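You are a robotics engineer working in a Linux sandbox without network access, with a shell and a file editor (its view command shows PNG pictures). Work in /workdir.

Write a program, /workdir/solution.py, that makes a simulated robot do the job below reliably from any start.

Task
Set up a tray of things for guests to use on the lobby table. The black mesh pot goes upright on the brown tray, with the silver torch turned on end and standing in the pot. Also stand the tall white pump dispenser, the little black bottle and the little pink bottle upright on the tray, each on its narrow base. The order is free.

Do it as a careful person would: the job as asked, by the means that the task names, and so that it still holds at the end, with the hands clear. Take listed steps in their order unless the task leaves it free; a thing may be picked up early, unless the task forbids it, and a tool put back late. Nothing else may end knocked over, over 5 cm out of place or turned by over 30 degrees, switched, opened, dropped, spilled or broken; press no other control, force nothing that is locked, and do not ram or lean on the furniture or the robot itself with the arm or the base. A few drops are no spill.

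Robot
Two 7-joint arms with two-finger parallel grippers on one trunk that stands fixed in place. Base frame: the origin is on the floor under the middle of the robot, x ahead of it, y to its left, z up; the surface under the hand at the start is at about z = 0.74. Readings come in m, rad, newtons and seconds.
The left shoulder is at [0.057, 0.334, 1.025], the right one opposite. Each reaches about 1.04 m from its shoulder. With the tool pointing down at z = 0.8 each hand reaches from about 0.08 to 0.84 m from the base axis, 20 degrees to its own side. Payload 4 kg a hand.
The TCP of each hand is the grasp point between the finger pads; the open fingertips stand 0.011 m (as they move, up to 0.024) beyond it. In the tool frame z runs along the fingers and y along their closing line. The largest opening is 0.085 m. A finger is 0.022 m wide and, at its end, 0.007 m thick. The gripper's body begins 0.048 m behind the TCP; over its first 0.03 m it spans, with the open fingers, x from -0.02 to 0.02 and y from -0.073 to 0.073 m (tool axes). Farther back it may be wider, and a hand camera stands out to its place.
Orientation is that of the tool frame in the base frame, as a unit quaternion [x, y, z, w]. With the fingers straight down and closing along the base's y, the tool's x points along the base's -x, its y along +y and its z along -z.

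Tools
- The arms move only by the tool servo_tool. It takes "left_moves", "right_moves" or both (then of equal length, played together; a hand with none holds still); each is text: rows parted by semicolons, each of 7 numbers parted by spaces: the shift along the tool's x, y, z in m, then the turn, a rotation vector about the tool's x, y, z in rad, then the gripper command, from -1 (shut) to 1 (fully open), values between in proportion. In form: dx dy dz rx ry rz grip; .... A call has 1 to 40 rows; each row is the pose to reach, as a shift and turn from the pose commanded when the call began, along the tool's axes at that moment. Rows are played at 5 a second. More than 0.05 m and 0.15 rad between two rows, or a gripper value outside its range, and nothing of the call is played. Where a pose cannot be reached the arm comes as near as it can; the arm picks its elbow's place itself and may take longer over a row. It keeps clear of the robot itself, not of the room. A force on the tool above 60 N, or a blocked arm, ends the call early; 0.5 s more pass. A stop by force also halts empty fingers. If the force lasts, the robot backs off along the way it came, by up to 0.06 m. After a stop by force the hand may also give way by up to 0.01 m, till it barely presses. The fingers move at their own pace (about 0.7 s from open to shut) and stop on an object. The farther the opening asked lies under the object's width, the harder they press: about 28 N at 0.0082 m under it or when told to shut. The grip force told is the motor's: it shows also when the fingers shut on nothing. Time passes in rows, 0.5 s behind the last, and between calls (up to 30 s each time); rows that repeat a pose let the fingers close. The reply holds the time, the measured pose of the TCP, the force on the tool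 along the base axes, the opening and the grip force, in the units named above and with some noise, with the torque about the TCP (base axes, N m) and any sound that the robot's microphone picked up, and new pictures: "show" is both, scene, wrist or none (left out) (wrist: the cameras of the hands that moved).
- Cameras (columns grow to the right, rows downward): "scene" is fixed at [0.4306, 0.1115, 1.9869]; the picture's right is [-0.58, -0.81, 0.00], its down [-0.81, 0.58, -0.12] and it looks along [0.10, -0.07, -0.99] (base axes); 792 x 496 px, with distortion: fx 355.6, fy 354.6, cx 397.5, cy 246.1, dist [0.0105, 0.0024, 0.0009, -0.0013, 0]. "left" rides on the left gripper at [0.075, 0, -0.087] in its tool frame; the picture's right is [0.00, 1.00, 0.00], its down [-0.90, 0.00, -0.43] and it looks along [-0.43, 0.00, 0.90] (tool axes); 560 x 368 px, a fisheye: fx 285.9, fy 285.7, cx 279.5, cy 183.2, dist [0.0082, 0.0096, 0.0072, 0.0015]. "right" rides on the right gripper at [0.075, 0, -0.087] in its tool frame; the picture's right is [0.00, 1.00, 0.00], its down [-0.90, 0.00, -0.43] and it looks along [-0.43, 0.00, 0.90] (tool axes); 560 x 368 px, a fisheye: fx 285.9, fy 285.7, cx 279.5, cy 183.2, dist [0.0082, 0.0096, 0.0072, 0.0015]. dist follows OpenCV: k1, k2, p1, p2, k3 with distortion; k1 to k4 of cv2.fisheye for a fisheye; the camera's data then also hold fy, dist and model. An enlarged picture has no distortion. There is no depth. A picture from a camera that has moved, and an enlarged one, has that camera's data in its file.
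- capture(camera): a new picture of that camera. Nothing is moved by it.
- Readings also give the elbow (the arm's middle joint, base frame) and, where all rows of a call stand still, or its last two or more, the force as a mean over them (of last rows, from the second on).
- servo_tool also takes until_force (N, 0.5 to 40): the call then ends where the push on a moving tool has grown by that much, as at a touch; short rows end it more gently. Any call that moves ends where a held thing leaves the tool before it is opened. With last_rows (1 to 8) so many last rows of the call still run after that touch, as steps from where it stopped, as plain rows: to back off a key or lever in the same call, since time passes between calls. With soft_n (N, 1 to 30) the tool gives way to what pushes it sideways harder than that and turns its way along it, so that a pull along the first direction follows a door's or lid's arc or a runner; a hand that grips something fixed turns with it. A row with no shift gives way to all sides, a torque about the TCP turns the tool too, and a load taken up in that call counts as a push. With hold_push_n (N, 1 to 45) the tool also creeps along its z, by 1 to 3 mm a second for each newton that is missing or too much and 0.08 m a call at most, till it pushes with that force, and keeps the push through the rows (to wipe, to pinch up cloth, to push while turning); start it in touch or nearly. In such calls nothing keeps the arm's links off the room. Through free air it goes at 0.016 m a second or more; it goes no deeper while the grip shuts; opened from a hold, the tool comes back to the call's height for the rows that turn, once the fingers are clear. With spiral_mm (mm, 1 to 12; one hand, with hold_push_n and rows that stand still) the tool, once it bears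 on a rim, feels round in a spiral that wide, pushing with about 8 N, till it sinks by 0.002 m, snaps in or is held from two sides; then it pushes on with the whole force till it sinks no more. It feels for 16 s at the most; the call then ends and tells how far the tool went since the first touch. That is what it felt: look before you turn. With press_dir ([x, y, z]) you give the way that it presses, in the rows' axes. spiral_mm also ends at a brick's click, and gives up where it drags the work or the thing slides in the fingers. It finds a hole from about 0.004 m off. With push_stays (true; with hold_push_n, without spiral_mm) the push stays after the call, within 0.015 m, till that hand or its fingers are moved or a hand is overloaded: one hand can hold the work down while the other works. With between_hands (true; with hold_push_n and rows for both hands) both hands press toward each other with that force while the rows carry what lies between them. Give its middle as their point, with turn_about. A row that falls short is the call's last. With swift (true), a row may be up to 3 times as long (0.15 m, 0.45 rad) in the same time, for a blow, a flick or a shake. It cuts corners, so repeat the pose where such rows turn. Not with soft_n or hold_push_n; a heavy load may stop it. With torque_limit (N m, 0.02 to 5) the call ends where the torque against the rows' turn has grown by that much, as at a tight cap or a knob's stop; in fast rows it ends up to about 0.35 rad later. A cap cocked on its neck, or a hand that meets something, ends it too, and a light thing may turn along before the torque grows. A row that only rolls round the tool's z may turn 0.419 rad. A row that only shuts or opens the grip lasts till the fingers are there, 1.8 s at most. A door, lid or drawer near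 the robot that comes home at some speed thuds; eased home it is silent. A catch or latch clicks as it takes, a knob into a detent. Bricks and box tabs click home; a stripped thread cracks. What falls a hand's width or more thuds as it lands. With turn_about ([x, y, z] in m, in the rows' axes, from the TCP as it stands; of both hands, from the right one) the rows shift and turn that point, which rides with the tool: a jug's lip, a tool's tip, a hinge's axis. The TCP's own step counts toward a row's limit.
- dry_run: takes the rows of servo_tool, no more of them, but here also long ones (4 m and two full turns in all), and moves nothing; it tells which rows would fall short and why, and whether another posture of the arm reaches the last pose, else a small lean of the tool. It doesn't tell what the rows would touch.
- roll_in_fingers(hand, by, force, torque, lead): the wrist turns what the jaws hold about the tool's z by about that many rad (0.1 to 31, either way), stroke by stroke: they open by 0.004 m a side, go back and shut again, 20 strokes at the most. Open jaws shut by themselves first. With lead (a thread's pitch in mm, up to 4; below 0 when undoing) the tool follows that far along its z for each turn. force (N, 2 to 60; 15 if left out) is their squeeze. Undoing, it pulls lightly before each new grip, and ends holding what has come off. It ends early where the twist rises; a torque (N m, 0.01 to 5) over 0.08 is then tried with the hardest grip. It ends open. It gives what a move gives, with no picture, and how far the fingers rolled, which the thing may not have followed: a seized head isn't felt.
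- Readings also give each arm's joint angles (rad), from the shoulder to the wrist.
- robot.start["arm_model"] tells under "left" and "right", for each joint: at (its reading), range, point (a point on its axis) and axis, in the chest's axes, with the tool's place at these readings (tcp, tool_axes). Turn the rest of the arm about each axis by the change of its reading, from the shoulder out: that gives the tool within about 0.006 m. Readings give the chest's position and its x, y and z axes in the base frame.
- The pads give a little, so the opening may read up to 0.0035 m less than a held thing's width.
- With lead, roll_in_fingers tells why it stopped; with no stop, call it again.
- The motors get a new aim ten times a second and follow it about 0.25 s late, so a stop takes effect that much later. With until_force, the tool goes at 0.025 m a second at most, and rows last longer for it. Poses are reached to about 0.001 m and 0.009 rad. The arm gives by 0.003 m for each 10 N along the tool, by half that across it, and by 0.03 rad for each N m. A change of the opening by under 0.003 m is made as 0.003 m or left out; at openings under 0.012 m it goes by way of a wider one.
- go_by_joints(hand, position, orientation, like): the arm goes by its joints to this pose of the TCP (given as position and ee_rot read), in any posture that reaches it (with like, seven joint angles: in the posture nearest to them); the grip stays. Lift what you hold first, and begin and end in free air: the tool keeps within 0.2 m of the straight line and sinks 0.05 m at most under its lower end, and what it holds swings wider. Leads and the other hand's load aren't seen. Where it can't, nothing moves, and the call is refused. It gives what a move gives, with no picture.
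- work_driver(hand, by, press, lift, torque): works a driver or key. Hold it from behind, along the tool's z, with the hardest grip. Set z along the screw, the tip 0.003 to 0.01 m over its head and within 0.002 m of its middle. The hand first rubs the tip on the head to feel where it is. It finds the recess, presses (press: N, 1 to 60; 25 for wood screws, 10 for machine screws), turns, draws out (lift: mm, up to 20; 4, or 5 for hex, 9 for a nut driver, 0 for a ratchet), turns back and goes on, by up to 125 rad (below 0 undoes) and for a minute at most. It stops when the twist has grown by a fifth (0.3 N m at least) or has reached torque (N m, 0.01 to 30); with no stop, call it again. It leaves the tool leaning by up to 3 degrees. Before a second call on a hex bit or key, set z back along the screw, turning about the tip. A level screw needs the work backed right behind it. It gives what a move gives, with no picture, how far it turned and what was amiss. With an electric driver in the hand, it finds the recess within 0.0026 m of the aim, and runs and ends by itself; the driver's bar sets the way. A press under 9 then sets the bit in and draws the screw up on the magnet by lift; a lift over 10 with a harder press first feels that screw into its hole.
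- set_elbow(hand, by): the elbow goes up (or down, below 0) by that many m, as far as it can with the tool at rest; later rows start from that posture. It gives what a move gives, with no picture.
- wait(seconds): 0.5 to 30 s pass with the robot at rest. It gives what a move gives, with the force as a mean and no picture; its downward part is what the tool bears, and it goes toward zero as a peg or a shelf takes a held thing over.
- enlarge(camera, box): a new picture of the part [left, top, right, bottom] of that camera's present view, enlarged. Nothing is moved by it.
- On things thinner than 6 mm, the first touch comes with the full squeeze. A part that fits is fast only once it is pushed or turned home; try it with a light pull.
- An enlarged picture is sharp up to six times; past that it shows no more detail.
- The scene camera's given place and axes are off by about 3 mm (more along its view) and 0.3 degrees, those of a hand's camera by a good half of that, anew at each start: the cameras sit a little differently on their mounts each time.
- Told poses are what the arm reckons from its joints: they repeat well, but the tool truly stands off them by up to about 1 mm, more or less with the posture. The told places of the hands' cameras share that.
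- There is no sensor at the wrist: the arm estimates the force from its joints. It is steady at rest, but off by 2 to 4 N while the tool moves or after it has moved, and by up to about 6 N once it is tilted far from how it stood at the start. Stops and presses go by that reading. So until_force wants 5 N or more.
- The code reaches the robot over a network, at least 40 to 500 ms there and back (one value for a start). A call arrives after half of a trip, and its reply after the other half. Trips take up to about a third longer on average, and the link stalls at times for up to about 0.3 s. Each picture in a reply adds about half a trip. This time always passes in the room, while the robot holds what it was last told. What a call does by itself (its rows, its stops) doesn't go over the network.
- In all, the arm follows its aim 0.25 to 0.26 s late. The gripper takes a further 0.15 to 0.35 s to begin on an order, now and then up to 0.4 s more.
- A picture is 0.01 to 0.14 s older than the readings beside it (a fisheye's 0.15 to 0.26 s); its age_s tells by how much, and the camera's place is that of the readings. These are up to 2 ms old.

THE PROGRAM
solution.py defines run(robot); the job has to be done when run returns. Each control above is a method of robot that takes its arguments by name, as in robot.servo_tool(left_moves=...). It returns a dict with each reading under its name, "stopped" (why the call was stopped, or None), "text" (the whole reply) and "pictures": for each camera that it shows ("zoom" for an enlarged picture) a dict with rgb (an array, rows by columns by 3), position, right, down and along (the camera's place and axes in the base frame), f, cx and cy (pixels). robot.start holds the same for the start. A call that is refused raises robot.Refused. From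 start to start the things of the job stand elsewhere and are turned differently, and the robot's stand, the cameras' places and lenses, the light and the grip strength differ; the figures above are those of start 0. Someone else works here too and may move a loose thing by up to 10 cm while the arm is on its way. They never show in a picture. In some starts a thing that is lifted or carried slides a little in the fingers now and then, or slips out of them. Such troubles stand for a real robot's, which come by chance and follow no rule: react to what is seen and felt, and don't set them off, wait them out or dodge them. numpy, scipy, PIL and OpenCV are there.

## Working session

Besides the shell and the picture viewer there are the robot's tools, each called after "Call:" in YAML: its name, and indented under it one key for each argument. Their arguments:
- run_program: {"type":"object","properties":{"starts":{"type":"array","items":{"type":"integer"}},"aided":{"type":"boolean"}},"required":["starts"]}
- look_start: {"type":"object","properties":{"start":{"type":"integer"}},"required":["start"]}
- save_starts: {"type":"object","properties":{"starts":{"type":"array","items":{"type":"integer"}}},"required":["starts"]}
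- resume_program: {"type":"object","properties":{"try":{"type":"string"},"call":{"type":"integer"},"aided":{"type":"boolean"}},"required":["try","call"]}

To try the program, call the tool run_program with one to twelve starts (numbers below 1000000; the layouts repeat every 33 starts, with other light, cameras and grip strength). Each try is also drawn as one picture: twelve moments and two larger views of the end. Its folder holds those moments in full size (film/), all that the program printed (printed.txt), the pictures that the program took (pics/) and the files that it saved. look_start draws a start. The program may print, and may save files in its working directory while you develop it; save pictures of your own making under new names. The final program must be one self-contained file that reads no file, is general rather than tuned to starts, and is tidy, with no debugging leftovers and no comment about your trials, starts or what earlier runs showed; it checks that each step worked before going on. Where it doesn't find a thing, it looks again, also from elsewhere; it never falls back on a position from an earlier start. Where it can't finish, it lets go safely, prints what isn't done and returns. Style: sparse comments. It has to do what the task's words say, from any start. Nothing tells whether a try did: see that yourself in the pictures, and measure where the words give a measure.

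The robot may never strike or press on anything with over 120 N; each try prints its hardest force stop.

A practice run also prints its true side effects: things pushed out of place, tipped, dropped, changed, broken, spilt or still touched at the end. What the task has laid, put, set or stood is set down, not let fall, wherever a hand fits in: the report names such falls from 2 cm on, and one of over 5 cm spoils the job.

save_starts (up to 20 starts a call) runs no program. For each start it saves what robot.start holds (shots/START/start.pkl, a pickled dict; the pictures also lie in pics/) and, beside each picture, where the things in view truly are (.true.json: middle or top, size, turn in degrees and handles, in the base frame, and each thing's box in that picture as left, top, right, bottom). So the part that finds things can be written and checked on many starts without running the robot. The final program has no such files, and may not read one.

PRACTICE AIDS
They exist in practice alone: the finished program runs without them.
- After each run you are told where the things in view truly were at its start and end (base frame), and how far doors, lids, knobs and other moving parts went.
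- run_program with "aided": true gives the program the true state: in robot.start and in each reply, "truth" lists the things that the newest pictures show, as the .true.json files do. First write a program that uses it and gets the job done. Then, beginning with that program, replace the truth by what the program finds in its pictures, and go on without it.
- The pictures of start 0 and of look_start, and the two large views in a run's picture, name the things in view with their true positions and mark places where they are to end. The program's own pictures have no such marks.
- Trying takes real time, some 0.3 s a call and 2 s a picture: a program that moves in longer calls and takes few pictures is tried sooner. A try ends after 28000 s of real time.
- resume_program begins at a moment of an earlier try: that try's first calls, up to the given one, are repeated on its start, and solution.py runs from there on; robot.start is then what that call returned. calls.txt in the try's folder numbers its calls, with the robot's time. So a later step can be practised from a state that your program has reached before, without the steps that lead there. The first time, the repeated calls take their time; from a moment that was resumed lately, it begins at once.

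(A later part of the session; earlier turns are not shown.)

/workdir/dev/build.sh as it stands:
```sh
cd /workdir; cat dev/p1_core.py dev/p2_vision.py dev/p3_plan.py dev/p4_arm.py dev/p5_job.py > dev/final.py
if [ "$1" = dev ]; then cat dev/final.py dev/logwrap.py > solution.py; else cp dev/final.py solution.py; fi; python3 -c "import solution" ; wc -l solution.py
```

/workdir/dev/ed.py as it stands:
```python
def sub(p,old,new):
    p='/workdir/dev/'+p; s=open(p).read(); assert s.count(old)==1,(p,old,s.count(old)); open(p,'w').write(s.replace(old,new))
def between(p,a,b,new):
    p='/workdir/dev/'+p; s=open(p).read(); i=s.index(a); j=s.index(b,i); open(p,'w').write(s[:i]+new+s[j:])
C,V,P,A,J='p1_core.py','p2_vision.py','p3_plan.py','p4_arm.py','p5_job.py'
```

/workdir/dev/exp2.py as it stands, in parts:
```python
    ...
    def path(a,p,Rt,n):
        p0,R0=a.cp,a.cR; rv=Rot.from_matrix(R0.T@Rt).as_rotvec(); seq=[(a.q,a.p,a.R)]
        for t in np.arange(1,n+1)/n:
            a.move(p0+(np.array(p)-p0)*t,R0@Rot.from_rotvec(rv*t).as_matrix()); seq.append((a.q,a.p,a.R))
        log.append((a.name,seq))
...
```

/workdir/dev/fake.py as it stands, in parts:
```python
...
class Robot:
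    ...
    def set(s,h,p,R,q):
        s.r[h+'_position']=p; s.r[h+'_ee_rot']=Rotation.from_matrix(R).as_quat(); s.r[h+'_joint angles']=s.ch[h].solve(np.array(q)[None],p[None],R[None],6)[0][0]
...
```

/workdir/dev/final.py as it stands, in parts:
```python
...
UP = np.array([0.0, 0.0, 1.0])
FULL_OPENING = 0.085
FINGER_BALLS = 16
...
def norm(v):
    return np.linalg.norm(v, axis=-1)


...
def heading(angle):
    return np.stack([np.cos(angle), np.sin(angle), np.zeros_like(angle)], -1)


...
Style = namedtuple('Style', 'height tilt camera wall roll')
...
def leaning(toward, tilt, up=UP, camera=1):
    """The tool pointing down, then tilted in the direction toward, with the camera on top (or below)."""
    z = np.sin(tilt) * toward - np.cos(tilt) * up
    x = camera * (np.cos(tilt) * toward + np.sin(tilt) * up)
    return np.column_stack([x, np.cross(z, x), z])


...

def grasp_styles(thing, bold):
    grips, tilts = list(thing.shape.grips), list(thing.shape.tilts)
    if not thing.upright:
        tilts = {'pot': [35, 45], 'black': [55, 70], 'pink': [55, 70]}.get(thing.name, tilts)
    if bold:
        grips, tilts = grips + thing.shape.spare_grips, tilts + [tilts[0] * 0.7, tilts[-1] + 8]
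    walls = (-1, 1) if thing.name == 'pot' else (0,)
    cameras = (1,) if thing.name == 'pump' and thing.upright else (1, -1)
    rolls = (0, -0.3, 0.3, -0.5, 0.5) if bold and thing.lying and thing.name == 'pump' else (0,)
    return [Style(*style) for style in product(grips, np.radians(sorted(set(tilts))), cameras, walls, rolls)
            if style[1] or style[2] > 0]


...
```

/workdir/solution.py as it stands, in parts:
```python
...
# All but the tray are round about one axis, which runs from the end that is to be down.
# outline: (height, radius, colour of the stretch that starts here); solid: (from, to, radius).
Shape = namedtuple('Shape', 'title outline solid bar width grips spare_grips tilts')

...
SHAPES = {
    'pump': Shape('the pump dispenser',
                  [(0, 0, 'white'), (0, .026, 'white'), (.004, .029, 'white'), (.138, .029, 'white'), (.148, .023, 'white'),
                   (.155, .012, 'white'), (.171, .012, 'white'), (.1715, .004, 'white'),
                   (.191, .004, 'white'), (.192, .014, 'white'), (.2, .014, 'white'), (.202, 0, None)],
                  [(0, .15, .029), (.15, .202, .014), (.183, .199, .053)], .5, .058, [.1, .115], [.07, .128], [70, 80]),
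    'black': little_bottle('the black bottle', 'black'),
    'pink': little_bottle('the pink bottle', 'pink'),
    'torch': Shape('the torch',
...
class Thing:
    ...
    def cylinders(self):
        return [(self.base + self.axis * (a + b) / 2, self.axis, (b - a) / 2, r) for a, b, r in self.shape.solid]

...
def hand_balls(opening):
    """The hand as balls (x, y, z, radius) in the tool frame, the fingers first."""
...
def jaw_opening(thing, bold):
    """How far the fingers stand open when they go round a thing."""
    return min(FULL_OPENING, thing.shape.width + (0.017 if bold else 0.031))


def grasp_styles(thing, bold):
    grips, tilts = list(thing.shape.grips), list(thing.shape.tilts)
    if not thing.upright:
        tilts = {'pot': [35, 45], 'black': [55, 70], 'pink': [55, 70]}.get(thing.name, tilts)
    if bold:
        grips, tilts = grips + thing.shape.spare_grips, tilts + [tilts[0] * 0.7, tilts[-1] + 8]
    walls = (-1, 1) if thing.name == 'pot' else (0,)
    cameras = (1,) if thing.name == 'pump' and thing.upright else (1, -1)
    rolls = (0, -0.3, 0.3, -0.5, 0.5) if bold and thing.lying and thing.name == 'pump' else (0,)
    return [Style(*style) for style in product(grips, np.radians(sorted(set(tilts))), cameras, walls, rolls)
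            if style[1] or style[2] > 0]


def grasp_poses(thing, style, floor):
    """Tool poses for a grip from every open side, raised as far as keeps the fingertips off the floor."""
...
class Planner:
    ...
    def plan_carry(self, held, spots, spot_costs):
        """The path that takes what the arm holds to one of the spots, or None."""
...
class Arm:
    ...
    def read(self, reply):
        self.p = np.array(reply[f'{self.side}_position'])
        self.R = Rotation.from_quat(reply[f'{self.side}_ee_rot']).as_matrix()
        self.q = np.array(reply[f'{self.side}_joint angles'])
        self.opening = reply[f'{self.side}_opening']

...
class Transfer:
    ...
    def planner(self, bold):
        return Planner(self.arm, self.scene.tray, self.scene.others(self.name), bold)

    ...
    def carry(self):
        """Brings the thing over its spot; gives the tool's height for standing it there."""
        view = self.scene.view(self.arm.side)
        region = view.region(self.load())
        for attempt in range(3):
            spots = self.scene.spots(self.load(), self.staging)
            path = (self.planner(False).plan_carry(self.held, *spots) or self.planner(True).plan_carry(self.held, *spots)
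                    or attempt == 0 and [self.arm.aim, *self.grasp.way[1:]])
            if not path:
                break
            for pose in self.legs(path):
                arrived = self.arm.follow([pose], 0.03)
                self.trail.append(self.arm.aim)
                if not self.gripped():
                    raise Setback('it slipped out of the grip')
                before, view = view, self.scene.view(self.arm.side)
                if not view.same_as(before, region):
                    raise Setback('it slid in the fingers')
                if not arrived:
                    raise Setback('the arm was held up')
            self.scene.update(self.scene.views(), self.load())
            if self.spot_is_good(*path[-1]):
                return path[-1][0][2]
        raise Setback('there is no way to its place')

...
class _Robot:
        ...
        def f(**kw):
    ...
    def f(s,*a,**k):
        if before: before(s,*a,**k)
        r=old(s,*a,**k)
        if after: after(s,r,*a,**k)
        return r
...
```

```bash
cd /workdir; export OMP_NUM_THREADS=1 OPENBLAS_NUM_THREADS=1; cat > /tmp/e.py <<'E'
exec(open('/workdir/dev/ed.py').read())
between(C, """    'pump': Shape('the pump dispenser',""", """    'black': little_bottle""", """    'pump': Shape('the pump dispenser',
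                  [(0, 0, 'white'), (0, .026, 'white'), (.004, .029, 'white'), (.138, .029, 'white'),
                   (.148, .023, 'white'), (.155, .012, 'white'), (.171, .012, 'white'), (.1715, .004, 'white'),
                   (.191, .004, 'white'), (.192, .014, 'white'), (.2, .014, 'white'), (.202, 0, None)],
                  [(0, .15, .029), (.15, .202, .014), (.183, .199, .053)],
                  .46, .058, [.1, .115], [.07, .128], [70, 80]),
""")
sub(C, """# outline: (height, radius, colour of the stretch that starts here); solid: (from, to, radius).
""", """# outline: (height, radius, colour of the stretch that starts here); solid: (from, to, radius);
# bar: least score of a sighting; width between the fingers; grips: heights; tilts: of the tool, in degrees.
""")
sub(J, """            path = (self.planner(False).plan_carry(self.held, *spots) or self.planner(True).plan_carry(self.held, *spots)
                    or attempt == 0 and [self.arm.aim, *self.grasp.way[1:]])
""", """            path = (self.planner(False).plan_carry(self.held, *spots)
                    or self.planner(True).plan_carry(self.held, *spots)
                    or attempt == 0 and [self.arm.aim, *self.grasp.way[1:]])
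""")
sub(P, """    if bold:
        grips, tilts = grips + thing.shape.spare_grips, tilts + [tilts[0] * 0.7, tilts[-1] + 8]
""", """    if bold:
        grips, tilts = grips + thing.shape.spare_grips, tilts + [tilts[0] * 0.7, tilts[-1] + 8]
""")
E
python3 /tmp/e.py; sh dev/build.sh; awk 'length>120{print FILENAME":"FNR": "length}' solution.py; python3 -m pyflakes solution.py 2>&1 | head; python3 - <<'E'
import re,ast
s=open('/workdir/solution.py').read(); t=ast.parse(s)
names={n.name for n in ast.walk(t) if isinstance(n,(ast.FunctionDef,ast.ClassDef))}|{x.id for n in t.body if isinstance(n,ast.Assign) for x in n.targets if isinstance(x,ast.Name)}|{n.attr for n in ast.walk(t) if isinstance(n,ast.Attribute) and isinstance(n.ctx,ast.Store)}
print([n for n in names if len(re.findall(r'\b'+n+r'\b',s))<2])
E
grep -n "stopped\|truth\|open(\|print(" solution.py; grep -n "#" solution.py | cut -c1-130
python3 - <<'E'
import sys; sys.path.insert(0,'/workdir')
import numpy as np, solution as S
# own-collision of each grasp style (hand behind the fingers against the thing itself)
for name in ('pump','black','torch'):
    t=S.Thing(name,[.5,0,.74],S.UP)
    for st in S.grasp_styles(t,True):
        p,R=S.grasp_poses(t,st,.74); b=S.hand_balls(S.jaw_opening(t,True))[16:]; c=p[0]+b[:,:3]@R[0].T; g=[]
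        for m,a,h,r in t.cylinders():
            d=c-m; al=d@a; out=np.sqrt(np.maximum((d*d).sum(1)-al**2,0))-r; g.append((np.hypot(np.maximum(out,0),np.maximum(abs(al)-h,0))-b[:,3]).min())
        if min(g)<0.002: print(name,st.height,round(np.degrees(st.tilt)),st.camera,np.round(g,3))
E
```

```text
1345 solution.py
python3.13: No module named pyflakes
[]
923:        self.grip, self.stopped = 1.0, None
944:            self.stopped = reply['stopped']
945:            if self.stopped or not self.at(*part[-1], 0.015):
1341:            print(f'Setback with {SHAPES[transfer.name].title}: {trouble}.')
1345:    print(f'Not in place: {", ".join(undone)}.' if undone else 'The tray is set.')
15:# ---------------------------------------------------------------- geometry
54:# ---------------------------------------------------------------- the things
56:# All but the tray are round about one axis, which runs from the end that is to be down.
57:# outline: (height, radius, colour of the stretch that starts here); solid: (from, to, radius);
58:# bar: least score of a sighting; width between the fingers; grips: heights; tilts: of the tool, in degrees.
179:# ---------------------------------------------------------------- the robot's body
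264:# ---------------------------------------------------------------- seeing
662:# ---------------------------------------------------------------- planning
854:            take += 3 * ramp(-R0[:, :, 2] @ thing.spout, 0.2, 0.95)  # a spout that points at the hand can hook onto it
917:# ---------------------------------------------------------------- moving
1011:# ---------------------------------------------------------------- keeping track
1125:# ---------------------------------------------------------------- the job
pump 0.1 49 1 [ 0.004  0.005 -0.003]
pump 0.1 70 1 [ 0.013  0.034 -0.003]
pump 0.115 49 1 [ 0.005  0.019 -0.003]
pump 0.07 49 1 [ 0.004 -0.01  -0.021]
pump 0.07 70 1 [ 0.013  0.033 -0.005]
pump 0.128 49 1 [ 0.01   0.019 -0.011]
black 0.035 0 1 [ 0.007 -0.011]
black 0.035 20 1 [ 0.006 -0.005]
black 0.035 20 -1 [ 0.006 -0.005]
torch 0.122 24 1 [0.076 0.001]
torch 0.122 24 -1 [0.076 0.001]
```

```bash
cd /workdir; export OMP_NUM_THREADS=1 OPENBLAS_NUM_THREADS=1; cat > /tmp/e.py <<'E'
exec(open('/workdir/dev/ed.py').read())
sub(P, """def grasp_styles(thing, bold):""", '''def clears_top(thing, style):
    """Whether the palm and the camera stay off the thing's upper end."""
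    top = UP * (thing.length - style.height) @ leaning(heading(0.0), style.tilt, UP, style.camera)
    body = hand_balls(FULL_OPENING)[FINGER_BALLS:]
    return thing.name == 'pot' or (norm(body[:, :3] - top) - body[:, 3]).min() > 0.008


def grasp_styles(thing, bold):''')
sub(P, """    return [Style(*style) for style in product(grips, np.radians(sorted(set(tilts))), cameras, walls, rolls)
            if style[1] or style[2] > 0]
""", """    styles = (Style(*style) for style in product(grips, np.radians(sorted(set(tilts))), cameras, walls, rolls))
    return [style for style in styles if (style.tilt or style.camera > 0) and clears_top(thing, style)]
""")
sub(A, "        self.grip, self.stopped = 1.0, None\n", "        self.grip = 1.0\n")
sub(A, """            self.stopped = reply['stopped']
            if self.stopped or not""", """            if reply['stopped'] or not""")
E
cp dev/final.py /tmp/old_final.py; python3 /tmp/e.py; sh dev/build.sh; grep -n "\.stopped" dev/logwrap.py dev/fake.py dev/fuzz.py; python3 - <<'E'
import sys; sys.path[:0]=['/workdir','/tmp']
import numpy as np, solution as S, old_final as O
for name in ('pump','black','torch','pot'):
  for axis in (S.UP,[1,0,0]):
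    for bold in (False,True):
        a={tuple(s) for s in S.grasp_styles(S.Thing(name,[.5,0,.74],axis),bold)}; b={tuple(s) for s in O.grasp_styles(O.Thing(name,[.5,0,.74],axis),bold)}
        if a!=b: print(name,axis,bold,len(a),sorted({(s[0],round(np.degrees(s[1])),s[2]) for s in b-a}))
E
python3 dev/fake.py 014_start212 | tail -6; python3 dev/fake.py 025_start242 | tail -6; cmp solution.py dev/final.py && awk 'length>120' solution.py | wc -l; rm -rf runs/02*/pics
```

```text
1351 solution.py
pump [0. 0. 1.] True 15 [(0.07, 49, 1)]
pump [1, 0, 0] True 155 [(0.07, 49, 1)]
black [0. 0. 1.] True 15 [(0.035, 0, 1), (0.035, 20, -1), (0.035, 20, 1)]
pot left 0.7 0.0
torch left 4.0 0.0
pump left 3.2 0.1
black left 0.9 0.0
pink left 1.7 0.0
The tray is set.
pot left 0.8 0.0
torch right 4.9 0.0
pump left 0.9 0.9
black right 1.3 0.0
pink right 2.3 0.0
The tray is set.
0
```

Call:
run_program:
  starts: [1001,1004,1007,1010,1013,1016,1019,1022,1025,1028,1031,1035]

```text
start 1001: the program ran to its end; ended at 356 s after 227 calls; force stops 0; side effects: none; picture: runs/026_start1001/film.png
truly, at the start (base frame, m): pen pot middle [0.444, 0.221, 0.789], turned -55.0 degrees; guest room tray middle [0.403, -0.105, 0.75], turned 177.0 degrees; torch middle [0.264, 0.119, 0.762], turned -108.0 degrees; hand gel pump bottle middle [0.678, -0.131, 0.825], turned 48.0 degrees; shoe spray bottle middle [0.541, -0.266, 0.787], turned 74.0 degrees; lotion bottle middle [0.281, -0.258, 0.787], turned -44.0 degrees; hand gel pump middle [0.685, -0.137, 0.934], slid to -0.0 (shut 0.0, open 0.014); desk bell middle [0.67, -0.31, 0.771], turned -90.0 degrees
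truly, at the end (base frame, m): pen pot middle [0.346, -0.07, 0.793], turned -111.0 degrees; guest room tray middle [0.403, -0.105, 0.75], turned 177.0 degrees; torch middle [0.346, -0.067, 0.83], turned 129.0 degrees; dryer stand middle [4.962, 1.306, 0.631], turned -90.0 degrees; hand gel pump bottle middle [0.499, -0.086, 0.829], turned -23.0 degrees; shoe spray bottle middle [0.412, -0.162, 0.791], turned 107.0 degrees; lotion bottle middle [0.292, -0.156, 0.791], turned -68.0 degrees; hand gel pump middle [0.496, -0.094, 0.938], slid to -0.0 (shut 0.0, open 0.014)
truly, parts that move: hand gel pump slides from 0 (shut) to 14 (open) mm: -0 at the start, -0 to -0 on the way, -0 at the end
Setback with the mesh pot: it slid in the fingers.
The tray is set.

start 1004: the program ran to its end; ended at 353 s after 204 calls; force stops 0; side effects: none; picture: runs/026_start1004/film.png
truly, at the start (base frame, m): pen pot middle [0.675, 0.35, 0.789], turned 50.0 degrees; guest room tray middle [0.584, 0.127, 0.75], turned 92.0 degrees; torch middle [0.323, 0.133, 0.762], turned -114.0 degrees; hand gel pump bottle middle [0.786, 0.197, 0.825], turned -38.0 degrees; shoe spray bottle middle [0.394, 0.007, 0.787], turned 118.0 degrees; lotion bottle middle [0.469, -0.073, 0.787], turned -113.0 degrees; hand gel pump middle [0.78, 0.19, 0.934], slid to -0.0 (shut 0.0, open 0.014)
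truly, at the end (base frame, m): pen pot middle [0.616, 0.184, 0.793], turned 21.0 degrees; guest room tray middle [0.584, 0.127, 0.75], turned 92.0 degrees; torch middle [0.616, 0.182, 0.83], turned 57.0 degrees; dryer stand middle [4.962, 1.408, 0.631], turned -90.0 degrees; hand gel pump bottle middle [0.631, 0.034, 0.829], turned -13.0 degrees; shoe spray bottle middle [0.527, 0.113, 0.791], turned 142.0 degrees; lotion bottle middle [0.524, 0.234, 0.791], turned -77.0 degrees
truly, parts that move: hand gel pump slides from 0 (shut) to 14 (open) mm: -0 at the start, -0 to -0 on the way, -0 at the end
The tray is set.

start 1007: the program ran to its end; ended at 333 s after 218 calls; force stops 0; side effects: none; picture: runs/026_start1007/film.png
truly, at the start (base frame, m): pen pot middle [0.519, 0.25, 0.789], turned 57.0 degrees; guest room tray middle [0.535, -0.002, 0.75], turned -172.0 degrees; torch middle [0.276, 0.268, 0.762], turned 117.0 degrees; hand gel pump bottle middle [0.762, -0.107, 0.825], turned 5.0 degrees; shoe spray bottle middle [0.254, -0.289, 0.787], turned 147.0 degrees; lotion bottle middle [0.305, 0.098, 0.787], turned -79.0 degrees
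truly, at the end (base frame, m): pen pot middle [0.463, 0.025, 0.793], turned 29.0 degrees; guest room tray middle [0.535, -0.002, 0.75], turned -172.0 degrees; torch middle [0.46, 0.027, 0.83], turned -99.0 degrees; dryer stand middle [4.962, 1.358, 0.631], turned -90.0 degrees; hand gel pump bottle middle [0.619, 0.034, 0.829], turned 4.0 degrees; shoe spray bottle middle [0.43, -0.075, 0.791], turned -130.0 degrees; lotion bottle middle [0.525, -0.062, 0.791], turned -103.0 degrees
truly, parts that move: hand gel pump slides from 0 (shut) to 14 (open) mm: -0 at the start, -0 to -0 on the way, -0 at the end
Setback with the torch: it is no longer where it was.
The tray is set.

start 1010: the program ran to its end; ended at 383 s after 236 calls; force stops 0; side effects: none; picture: runs/026_start1010/film.png
truly, at the start (base frame, m): pen pot middle [0.279, 0.278, 0.789], turned 70.0 degrees; guest room tray middle [0.441, 0.0, 0.75], turned -90.0 degrees; torch middle [0.273, 0.116, 0.762], turned 77.0 degrees; hand gel pump bottle middle [0.746, 0.009, 0.825], turned 30.0 degrees; shoe spray bottle middle [0.48, -0.236, 0.787], turned -28.0 degrees; lotion bottle middle [0.326, -0.191, 0.787], turned 155.0 degrees; hand gel pump middle [0.751, 0.001, 0.934], slid to -0.0 (shut 0.0, open 0.014); desk bell middle [0.671, -0.26, 0.771], turned -90.0 degrees
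truly, at the end (base frame, m): pen pot middle [0.47, 0.057, 0.793], turned -27.0 degrees; guest room tray middle [0.441, 0.0, 0.75], turned -90.0 degrees; torch middle [0.478, 0.061, 0.83], turned -99.0 degrees; dryer stand middle [4.962, 1.356, 0.631], turned -90.0 degrees; hand gel pump bottle middle [0.483, -0.094, 0.829], turned 114.0 degrees; shoe spray bottle middle [0.379, -0.108, 0.791], turned -4.0 degrees; lotion bottle middle [0.381, -0.011, 0.791], turned -130.0 degrees; hand gel pump middle [0.492, -0.09, 0.938], slid to -0.0 (shut 0.0, open 0.014)
truly, parts that move: hand gel pump slides from 0 (shut) to 14 (open) mm: -0 at the start, -0 to -0 on the way, -0 at the end
Setback with the black bottle: it slid in the fingers.
The tray is set.

start 1013: the program ran to its end; ended at 735 s after 388 calls; force stops 0; side effects: none; picture: runs/026_start1013/film.png
truly, at the start (base frame, m): pen pot middle [0.512, 0.358, 0.789], turned -169.0 degrees; guest room tray middle [0.553, 0.123, 0.75], turned 74.0 degrees; torch middle [0.306, 0.233, 0.762], turned -79.0 degrees; hand gel pump bottle middle [0.757, 0.013, 0.825], turned -148.0 degrees; shoe spray bottle middle [0.513, -0.101, 0.787], turned -132.0 degrees; lotion bottle middle [0.219, 0.126, 0.787], turned -22.0 degrees; hand gel pump middle [0.752, 0.021, 0.934], slid to -0.0 (shut 0.0, open 0.014)
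truly, at the end (base frame, m): pen pot middle [0.575, 0.05, 0.793], turned 152.0 degrees; guest room tray middle [0.553, 0.123, 0.75], turned 74.0 degrees; torch middle [0.573, 0.046, 0.83], turned 57.0 degrees; dryer stand middle [4.962, 1.406, 0.631], turned -90.0 degrees; hand gel pump bottle middle [0.578, 0.214, 0.829], turned -148.0 degrees; shoe spray bottle middle [0.496, 0.129, 0.791], turned -106.0 degrees; lotion bottle middle [0.469, 0.037, 0.791], turned -57.0 degrees; hand gel pump middle [0.574, 0.222, 0.938], slid to -0.0 (shut 0.0, open 0.014)
truly, parts that move: hand gel pump slides from 0 (shut) to 14 (open) mm: -0 at the start, -0 to -0 on the way, -0 at the end
Setback with the torch: it slipped out of the grip.
Setback with the torch: it did not come down where it should.
Setback with the torch: it is no longer where it was.
Setback with the torch: there is no way to its place.
The tray is set.

start 1016: the program ran to its end; ended at 381 s after 237 calls; force stops 0; side effects: none; picture: runs/026_start1016/film.png
truly, at the start (base frame, m): pen pot middle [0.726, 0.11, 0.789], turned 20.0 degrees; guest room tray middle [0.541, -0.127, 0.75], turned -96.0 degrees; torch middle [0.33, 0.061, 0.762], turned -99.0 degrees; hand gel pump bottle middle [0.785, -0.047, 0.825], turned 27.0 degrees; shoe spray bottle middle [0.452, -0.368, 0.787], turned 108.0 degrees; lotion bottle middle [0.306, -0.141, 0.787], turned 149.0 degrees; hand gel pump middle [0.789, -0.055, 0.934], slid to -0.0 (shut 0.0, open 0.014)
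truly, at the end (base frame, m): pen pot middle [0.58, -0.065, 0.793], turned -2.0 degrees; guest room tray middle [0.541, -0.127, 0.75], turned -96.0 degrees; torch middle [0.573, -0.062, 0.83], turned -51.0 degrees; dryer stand middle [4.962, 1.306, 0.631], turned -90.0 degrees; hand gel pump bottle middle [0.575, -0.225, 0.829], turned 28.0 degrees; shoe spray bottle middle [0.483, -0.126, 0.791], turned -180.0 degrees; lotion bottle middle [0.497, -0.016, 0.791], turned 173.0 degrees; hand gel pump middle [0.579, -0.233, 0.938], slid to -0.0 (shut 0.0, open 0.014)
truly, parts that move: hand gel pump slides from 0 (shut) to 14 (open) mm: -0 at the start, -0 to -0 on the way, -0 at the end
Setback with the mesh pot: it is not between the fingers.
The tray is set.

start 1019: the program ran to its end; ended at 330 s after 213 calls; force stops 0; side effects: none; picture: runs/026_start1019/film.png
truly, at the start (base frame, m): pen pot middle [0.387, 0.247, 0.789], turned 112.0 degrees; guest room tray middle [0.579, -0.041, 0.75], turned -152.0 degrees; torch middle [0.282, 0.111, 0.762], turned -95.0 degrees; hand gel pump bottle middle [0.766, 0.228, 0.825], turned 137.0 degrees; shoe spray bottle middle [0.364, -0.205, 0.787], turned 106.0 degrees; lotion bottle middle [0.429, -0.258, 0.787], turned -76.0 degrees; hand gel pump middle [0.772, 0.235, 0.934], slid to -0.0 (shut 0.0, open 0.014)
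truly, at the end (base frame, m): pen pot middle [0.563, -0.019, 0.793], turned 68.0 degrees; guest room tray middle [0.579, -0.041, 0.75], turned -152.0 degrees; torch middle [0.568, -0.02, 0.83], turned 105.0 degrees; dryer stand middle [5.012, 1.308, 0.631], turned -90.0 degrees; hand gel pump bottle middle [0.687, -0.037, 0.829], turned -163.0 degrees; shoe spray bottle middle [0.517, -0.145, 0.791], turned 121.0 degrees; lotion bottle middle [0.459, -0.043, 0.791], turned -41.0 degrees
truly, parts that move: hand gel pump slides from 0 (shut) to 14 (open) mm: -0 at the start, -0 to -0 on the way, -0 at the end
The tray is set.

start 1022: the program ran to its end; ended at 344 s after 207 calls; force stops 0; side effects: none; picture: runs/026_start1022/film.png
truly, at the start (base frame, m): pen pot middle [0.496, 0.258, 0.789], turned 56.0 degrees; guest room tray middle [0.701, 0.036, 0.75], turned 176.0 degrees; torch middle [0.4, 0.193, 0.762], turned -90.0 degrees; hand gel pump bottle middle [0.831, -0.137, 0.825], turned -160.0 degrees; shoe spray bottle middle [0.726, -0.331, 0.787], turned -41.0 degrees; lotion bottle middle [0.511, -0.33, 0.787], turned -24.0 degrees; hand gel pump middle [0.828, -0.129, 0.934], slid to -0.0 (shut 0.0, open 0.014)
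truly, at the end (base frame, m): pen pot middle [0.643, 0.075, 0.793], turned 36.0 degrees; guest room tray middle [0.701, 0.036, 0.75], turned 176.0 degrees; torch middle [0.639, 0.073, 0.83], turned -39.0 degrees; dryer stand middle [5.012, 1.306, 0.631], turned -90.0 degrees; hand gel pump bottle middle [0.794, 0.026, 0.829], turned -149.0 degrees; shoe spray bottle middle [0.681, -0.019, 0.791], turned -17.0 degrees; lotion bottle middle [0.587, -0.013, 0.791], turned 11.0 degrees
truly, parts that move: hand gel pump slides from 0 (shut) to 14 (open) mm: -0 at the start, -0 to -0 on the way, -0 at the end
The tray is set.

start 1025: the program ran to its end; ended at 338 s after 211 calls; force stops 0; side effects: none; picture: runs/026_start1025/film.png
truly, at the start (base frame, m): pen pot middle [0.554, 0.253, 0.789], turned -56.0 degrees; guest room tray middle [0.585, -0.024, 0.75], turned -88.0 degrees; torch middle [0.38, 0.197, 0.762], turned 70.0 degrees; hand gel pump bottle middle [0.811, -0.026, 0.825], turned 31.0 degrees; shoe spray bottle middle [0.5, -0.339, 0.787], turned -111.0 degrees; lotion bottle middle [0.426, -0.2, 0.787], turned 101.0 degrees; hand gel pump middle [0.816, -0.034, 0.934], slid to -0.0 (shut 0.0, open 0.014)
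truly, at the end (base frame, m): pen pot middle [0.616, 0.036, 0.793], turned -78.0 degrees; guest room tray middle [0.585, -0.024, 0.75], turned -88.0 degrees; torch middle [0.619, 0.037, 0.83], turned -87.0 degrees; dryer stand middle [5.012, 1.308, 0.631], turned -90.0 degrees; hand gel pump bottle middle [0.632, -0.115, 0.829], turned 90.0 degrees; shoe spray bottle middle [0.527, -0.035, 0.791], turned -51.0 degrees; lotion bottle middle [0.522, 0.08, 0.791], turned 137.0 degrees
truly, parts that move: hand gel pump slides from 0 (shut) to 14 (open) mm: -0 at the start, -0 to -0 on the way, -0 at the end
The tray is set.

start 1028: the program ran to its end; ended at 334 s after 208 calls; force stops 0; side effects: none; picture: runs/026_start1028/film.png
truly, at the start (base frame, m): pen pot middle [0.479, 0.333, 0.789], turned 80.0 degrees; guest room tray middle [0.674, 0.059, 0.75], turned -27.0 degrees; torch middle [0.42, 0.182, 0.762], turned 80.0 degrees; hand gel pump bottle middle [0.836, 0.282, 0.825], turned 58.0 degrees; shoe spray bottle middle [0.42, 0.012, 0.787], turned 33.0 degrees; lotion bottle middle [0.493, -0.138, 0.787], turned 104.0 degrees; hand gel pump middle [0.844, 0.277, 0.934], slid to -0.0 (shut 0.0, open 0.014)
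truly, at the end (base frame, m): pen pot middle [0.643, 0.112, 0.793], turned 50.0 degrees; guest room tray middle [0.674, 0.059, 0.75], turned -27.0 degrees; torch middle [0.648, 0.114, 0.83], turned -75.0 degrees; dryer stand middle [4.962, 1.406, 0.631], turned -90.0 degrees; hand gel pump bottle middle [0.781, 0.054, 0.829], turned 106.0 degrees; shoe spray bottle middle [0.661, 0.002, 0.791], turned -4.0 degrees; lotion bottle middle [0.553, 0.056, 0.791], turned 129.0 degrees
truly, parts that move: hand gel pump slides from 0 (shut) to 14 (open) mm: -0 at the start, -0 to -0 on the way, -0 at the end
The tray is set.

start 1031: the program ran to its end; ended at 351 s after 217 calls; force stops 0; side effects: none; picture: runs/026_start1031/film.png
truly, at the start (base frame, m): pen pot middle [0.314, 0.294, 0.789], turned 128.0 degrees; guest room tray middle [0.525, 0.041, 0.75], turned -87.0 degrees; torch middle [0.304, 0.138, 0.762], turned 105.0 degrees; hand gel pump bottle middle [0.689, 0.053, 0.825], turned -171.0 degrees; shoe spray bottle middle [0.322, -0.296, 0.787], turned 36.0 degrees; lotion bottle middle [0.339, 0.008, 0.787], turned 39.0 degrees; hand gel pump middle [0.688, 0.062, 0.934], slid to -0.0 (shut 0.0, open 0.014); desk bell middle [0.704, -0.26, 0.771], turned -90.0 degrees
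truly, at the end (base frame, m): pen pot middle [0.559, 0.107, 0.793], turned 100.0 degrees; guest room tray middle [0.525, 0.041, 0.75], turned -87.0 degrees; torch middle [0.56, 0.106, 0.83], turned 105.0 degrees; dryer stand middle [4.962, 1.356, 0.631], turned -90.0 degrees; hand gel pump bottle middle [0.578, -0.053, 0.829], turned -160.0 degrees; shoe spray bottle middle [0.472, 0.026, 0.791], turned 97.0 degrees; lotion bottle middle [0.463, 0.144, 0.791], turned 63.0 degrees
truly, parts that move: hand gel pump slides from 0 (shut) to 14 (open) mm: -0 at the start, -0 to -0 on the way, -0 at the end
The tray is set.

start 1035: the program ran to its end; ended at 338 s after 214 calls; force stops 0; side effects: none; picture: runs/026_start1035/film.png
truly, at the start (base frame, m): pen pot middle [0.271, 0.293, 0.789], turned 20.0 degrees; guest room tray middle [0.471, 0.029, 0.75], turned 102.0 degrees; torch middle [0.286, -0.012, 0.762], turned -92.0 degrees; hand gel pump bottle middle [0.727, -0.129, 0.825], turned 176.0 degrees; shoe spray bottle middle [0.406, -0.279, 0.787], turned -2.0 degrees; lotion bottle middle [0.289, -0.197, 0.787], turned -121.0 degrees; hand gel pump middle [0.728, -0.12, 0.934], slid to -0.0 (shut 0.0, open 0.014)
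truly, at the end (base frame, m): pen pot middle [0.494, 0.09, 0.793], turned -17.0 degrees; guest room tray middle [0.471, 0.029, 0.75], turned 102.0 degrees; torch middle [0.498, 0.08, 0.83], turned 117.0 degrees; dryer stand middle [4.962, 1.356, 0.631], turned -90.0 degrees; hand gel pump bottle middle [0.535, -0.056, 0.829], turned -112.0 degrees; shoe spray bottle middle [0.42, 0.002, 0.791], turned 70.0 degrees; lotion bottle middle [0.393, 0.117, 0.791], turned -74.0 degrees
truly, parts that move: hand gel pump slides from 0 (shut) to 14 (open) mm: -0 at the start, -0 to -0 on the way, -0 at the end
The tray is set.
```

View /workdir/runs/026_start1013/film.png

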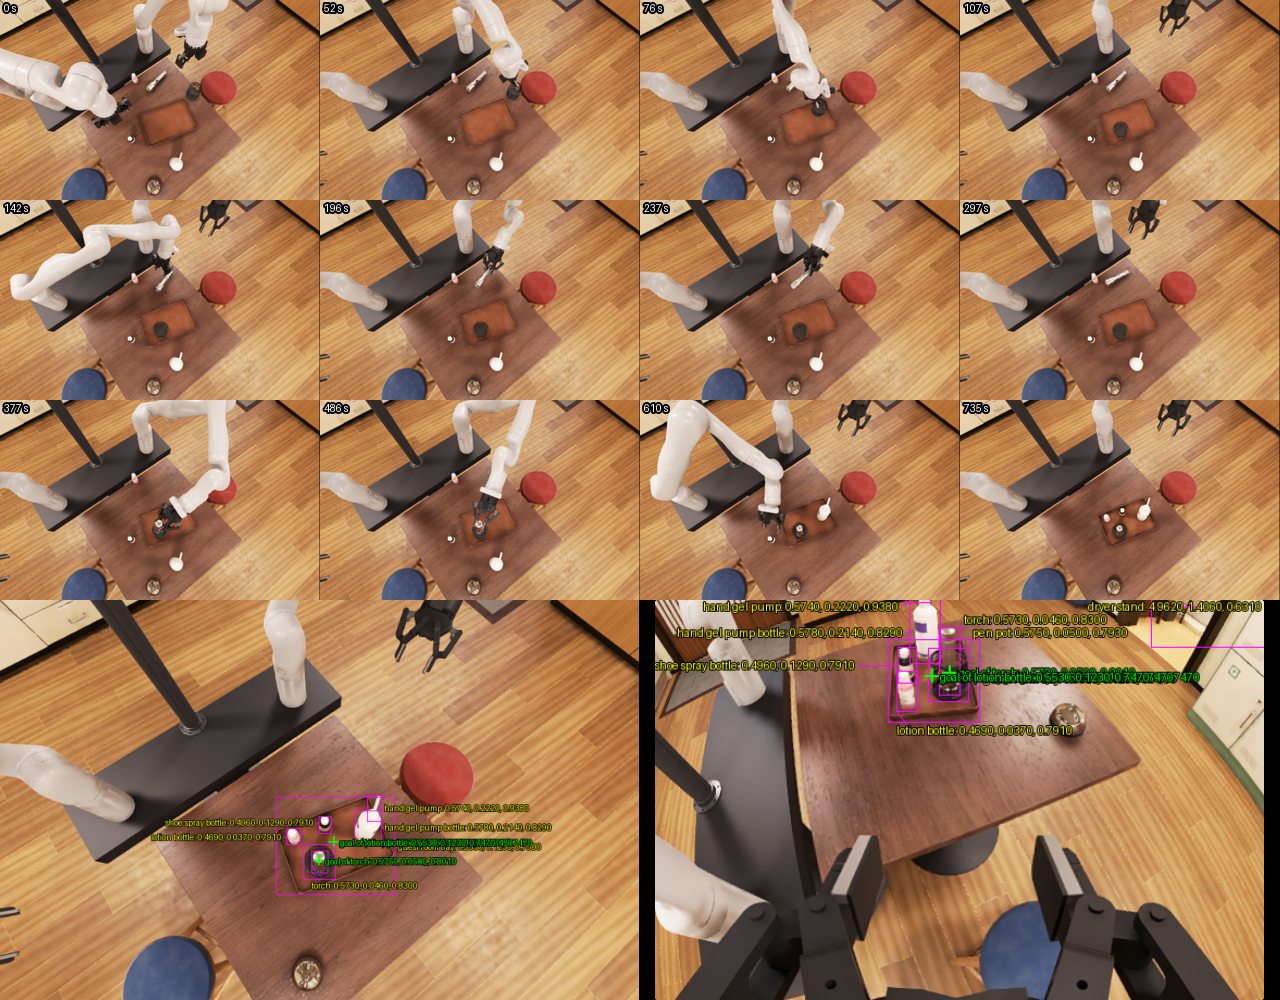

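```bash
cd /workdir; cp solution.py dev/solution_026.py; awk '{printf "%s:%s:%s ", $1,$2,substr($4,1,3)}' runs/026_start1013/calls.txt | cut -c500-3900; echo; ls runs/026_start1013/pics/*.png | xargs -n1 basename | sed 's/.png//' | tr '\n' ' ' | cut -c1-1700; python3 - <<'E'
import cv2,glob,numpy as np
ims=[]
for r in sorted(glob.glob('runs/026_*')):
    im=cv2.imread(sorted(glob.glob(r+'/pics/*right.png'),key=lambda f:int(f.split('/')[-1].split('_')[0]))[-1])[0:230,110:460]
    im=cv2.resize(im,None,fx=1.3,fy=1.3); cv2.putText(im,r[-4:],(4,18),0,.6,(0,0,255),2); ims.append(im)
cv2.imwrite('v/b.png',np.vstack([np.hstack(ims[i:i+4]) for i in (0,4,8)]))
E
```

```text
.8:ser 44:91.0:ser 45:93.2:ser 46:95.8:ser 47:106.9:go_ 48:107.2:enl 49:107.7:cap 50:108.1:cap 51:116.9:go_ 52:119.3:ser 53:119.6:enl 54:120.1:cap 55:120.5:cap 56:124.8:ser 57:125.0:enl 58:125.5:cap 59:125.9:cap 60:128.0:ser 61:130.9:ser 62:131.2:cap 63:134.3:ser 64:134.6:cap 65:136.9:ser 66:137.2:cap 67:139.3:ser 68:141.8:ser 69:143.1:ser 70:147.0:ser 71:148.0:ser 72:155.5:go_ 73:155.8:enl 74:156.3:cap 75:156.8:cap 76:169.8:go_ 77:172.0:ser 78:172.2:enl 79:172.7:cap 80:173.1:cap 81:177.4:ser 82:177.6:enl 83:178.0:cap 84:178.5:cap 85:184.4:ser 86:187.3:ser 87:187.6:cap 88:190.6:ser 89:191.0:cap 90:193.7:ser 91:194.0:cap 92:196.3:ser 93:196.5:cap 94:198.8:ser 95:199.1:cap 96:201.5:ser 97:201.7:cap 98:204.1:ser 99:204.4:cap 100:205.9:ser 101:206.2:cap 102:208.5:ser 103:208.8:cap 104:211.1:ser 105:211.4:cap 106:213.7:ser 107:214.0:cap 108:215.5:ser 109:215.8:cap 110:216.3:enl 111:216.7:cap 112:217.1:cap 113:219.1:ser 114:219.4:cap 115:220.8:ser 116:221.0:cap 117:222.4:ser 118:222.6:cap 119:223.1:enl 120:223.5:cap 121:224.0:cap 122:226.9:ser 123:228.4:ser 124:237.2:ser 125:239.4:ser 126:247.4:ser 127:249.9:ser 128:252.0:ser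 129:255.4:ser 130:265.2:go_ 131:265.6:enl 132:266.0:cap 133:266.4:cap 134:279.1:go_ 135:280.9:ser 136:281.3:enl 137:281.7:cap 138:282.1:cap 139:286.2:ser 140:286.5:enl 141:286.9:cap 142:287.3:cap 143:296.6:ser 144:306.4:go_ 145:306.7:enl 146:307.2:cap 147:307.6:cap 148:318.3:go_ 149:320.1:ser 150:320.4:enl 151:320.8:cap 152:321.2:cap 153:325.4:ser 154:325.7:enl 155:326.1:cap 156:326.5:cap 157:328.6:ser 158:331.4:ser 159:331.7:cap 160:334.7:ser 161:335.0:cap 162:337.6:ser 163:338.0:cap 164:340.3:ser 165:340.5:cap 166:342.9:ser 167:343.1:cap 168:345.5:ser 169:345.8:cap 170:348.2:ser 171:348.6:cap 172:350.4:ser 173:350.7:cap 174:353.0:ser 175:353.3:cap 176:355.7:ser 177:356.0:cap 178:358.5:ser 179:358.7:cap 180:360.5:ser 181:360.8:cap 182:361.2:enl 183:361.6:cap 184:362.1:cap 185:367.3:ser 186:367.6:cap 187:368.9:ser 188:369.2:cap 189:370.5:ser 190:370.8:cap 191:371.2:enl 192:371.7:cap 193:372.1:cap 194:376.8:ser 195:377.2:cap 196:378.5:ser 197:378.8:cap 198:380.3:ser 199:380.6:cap 200:381.0:enl 201:381.5:cap 202:381.9:cap 203:393.5:ser 204:395.7:ser 205:404.0:ser 206:406.6:ser 207:408.9:ser 208:412.2:ser 209:421.7:go_ 210:422.0:enl 211:422.5:cap 212:422.9:cap 213:436.7:go_ 214:438.5:ser 215:438.8:enl 216:439.2:cap 217:439.6:cap 218:443.6:ser 219:443.9:enl 220:444.3:cap 221:444.7:cap 222:446.6:ser 223:449.4:ser 224:449.7:cap 225:452.8:ser 226:453.0:cap 227:455.6:ser 228:455.9:cap 229:458.0:ser 230:458.4:cap 231:460.7:ser 232:461.0:cap 233:463.3:ser 234:463.6:cap 235:465.9:ser 236:466.1:cap 237:467.6:ser 238:467.9:cap 239:470.2:ser 240:470.4:cap 241:472.8:ser 242:473.1:cap 243:475.5:ser 244:475.8:cap 245:477.1:ser 246:477.4:cap 247:477.8:enl 248:478.3:cap 249:478.7:cap 250:482.8:ser 251:483.1:cap 252:484.5:ser 253:484.8:cap 254:486.2:ser 255:486.5:cap 256:486.9:enl 257:487.4:cap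 258:487.9:cap 259:497.0:ser 260:499.4:ser 261:501.4:ser 262:504.0:ser 263:510.3:go_ 264:510.6:enl 265:511.1:cap 266:511.5:cap 267:520.5:go_ 268:522.9:ser 269:523.2:enl 270:523.6:cap 271:524.0:cap 272:527.2:ser 273:527.5:enl 274:528.0:cap 275:528.3:cap 276:532.5:ser 277:536.2:ser 278:536.5:cap 279:539.5:ser 280:539.8:cap 281:542.4:ser 282:542.6:cap 283:545.6:ser 284:545.9:cap 285:548.5:ser 286:548.9:cap 287:550.2:ser 288:550.5:cap 289:553.0:ser 290:553.3

000_left 000_right 000_scene 005_zoom 006_left 007_right 011_zoom 012_left 013_right 016_zoom 017_left 018_right 022_left 024_left 027_left 029_left 031_left 034_left 036_left 038_left 041_left 043_left 045_left 048_left 049_zoom 050_left 051_right 060_zoom 061_left 062_right 066_zoom 067_left 068_right 071_zoom 072_left 073_right 076_right 079_right 081_right 090_zoom 091_left 092_right 096_zoom 097_left 098_right 100_zoom 101_left 102_right 106_left 108_left 110_left 113_left 115_left 117_left 119_left 121_left 124_left 126_left 128_left 130_left 131_zoom 132_left 133_right 135_left 138_left 140_left 141_zoom 142_left 143_right 156_zoom 157_left 158_right 162_zoom 163_left 164_right 166_zoom 167_left 168_right 172_zoom 173_left 174_right 178_zoom 179_left 180_right 182_zoom 183_left 184_right 187_left 189_left 192_left 194_left 196_left 198_left 200_left 202_left 204_left 207_left 209_left 211_left 212_zoom 213_left 214_right 216_left 218_left 220_left 221_zoom 222_left 223_right 226_left 228_left 230_left 231_zoom 232_left 233_right 242_zoom 243_left 244_right 248_zoom 249_left 250_right 252_zoom 253_left 254_right 257_left 259_left 261_left 263_left 266_left 268_left 270_left 272_left 274_left 276_left 278_left 280_left 281_zoom 282_left 283_right 285_left 287_left 290_left 291_zoom 292_left 293_right 299_zoom 300_left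 301_right 305_zoom 306_left 307_right 309_zoom 310_left 311_right 314_right 316_right 318_right 320_right 323_right 325_right 327_right 329_right 330_zoom 331_left 332_right 340_zoom 341_left 342_right 345_zoom 346_left 347_right 350_zoom 351_left 352_right 355_right 357_right 359_right 361_right 363_right 365_right 367_right 369_right 371_right 373_rig
```

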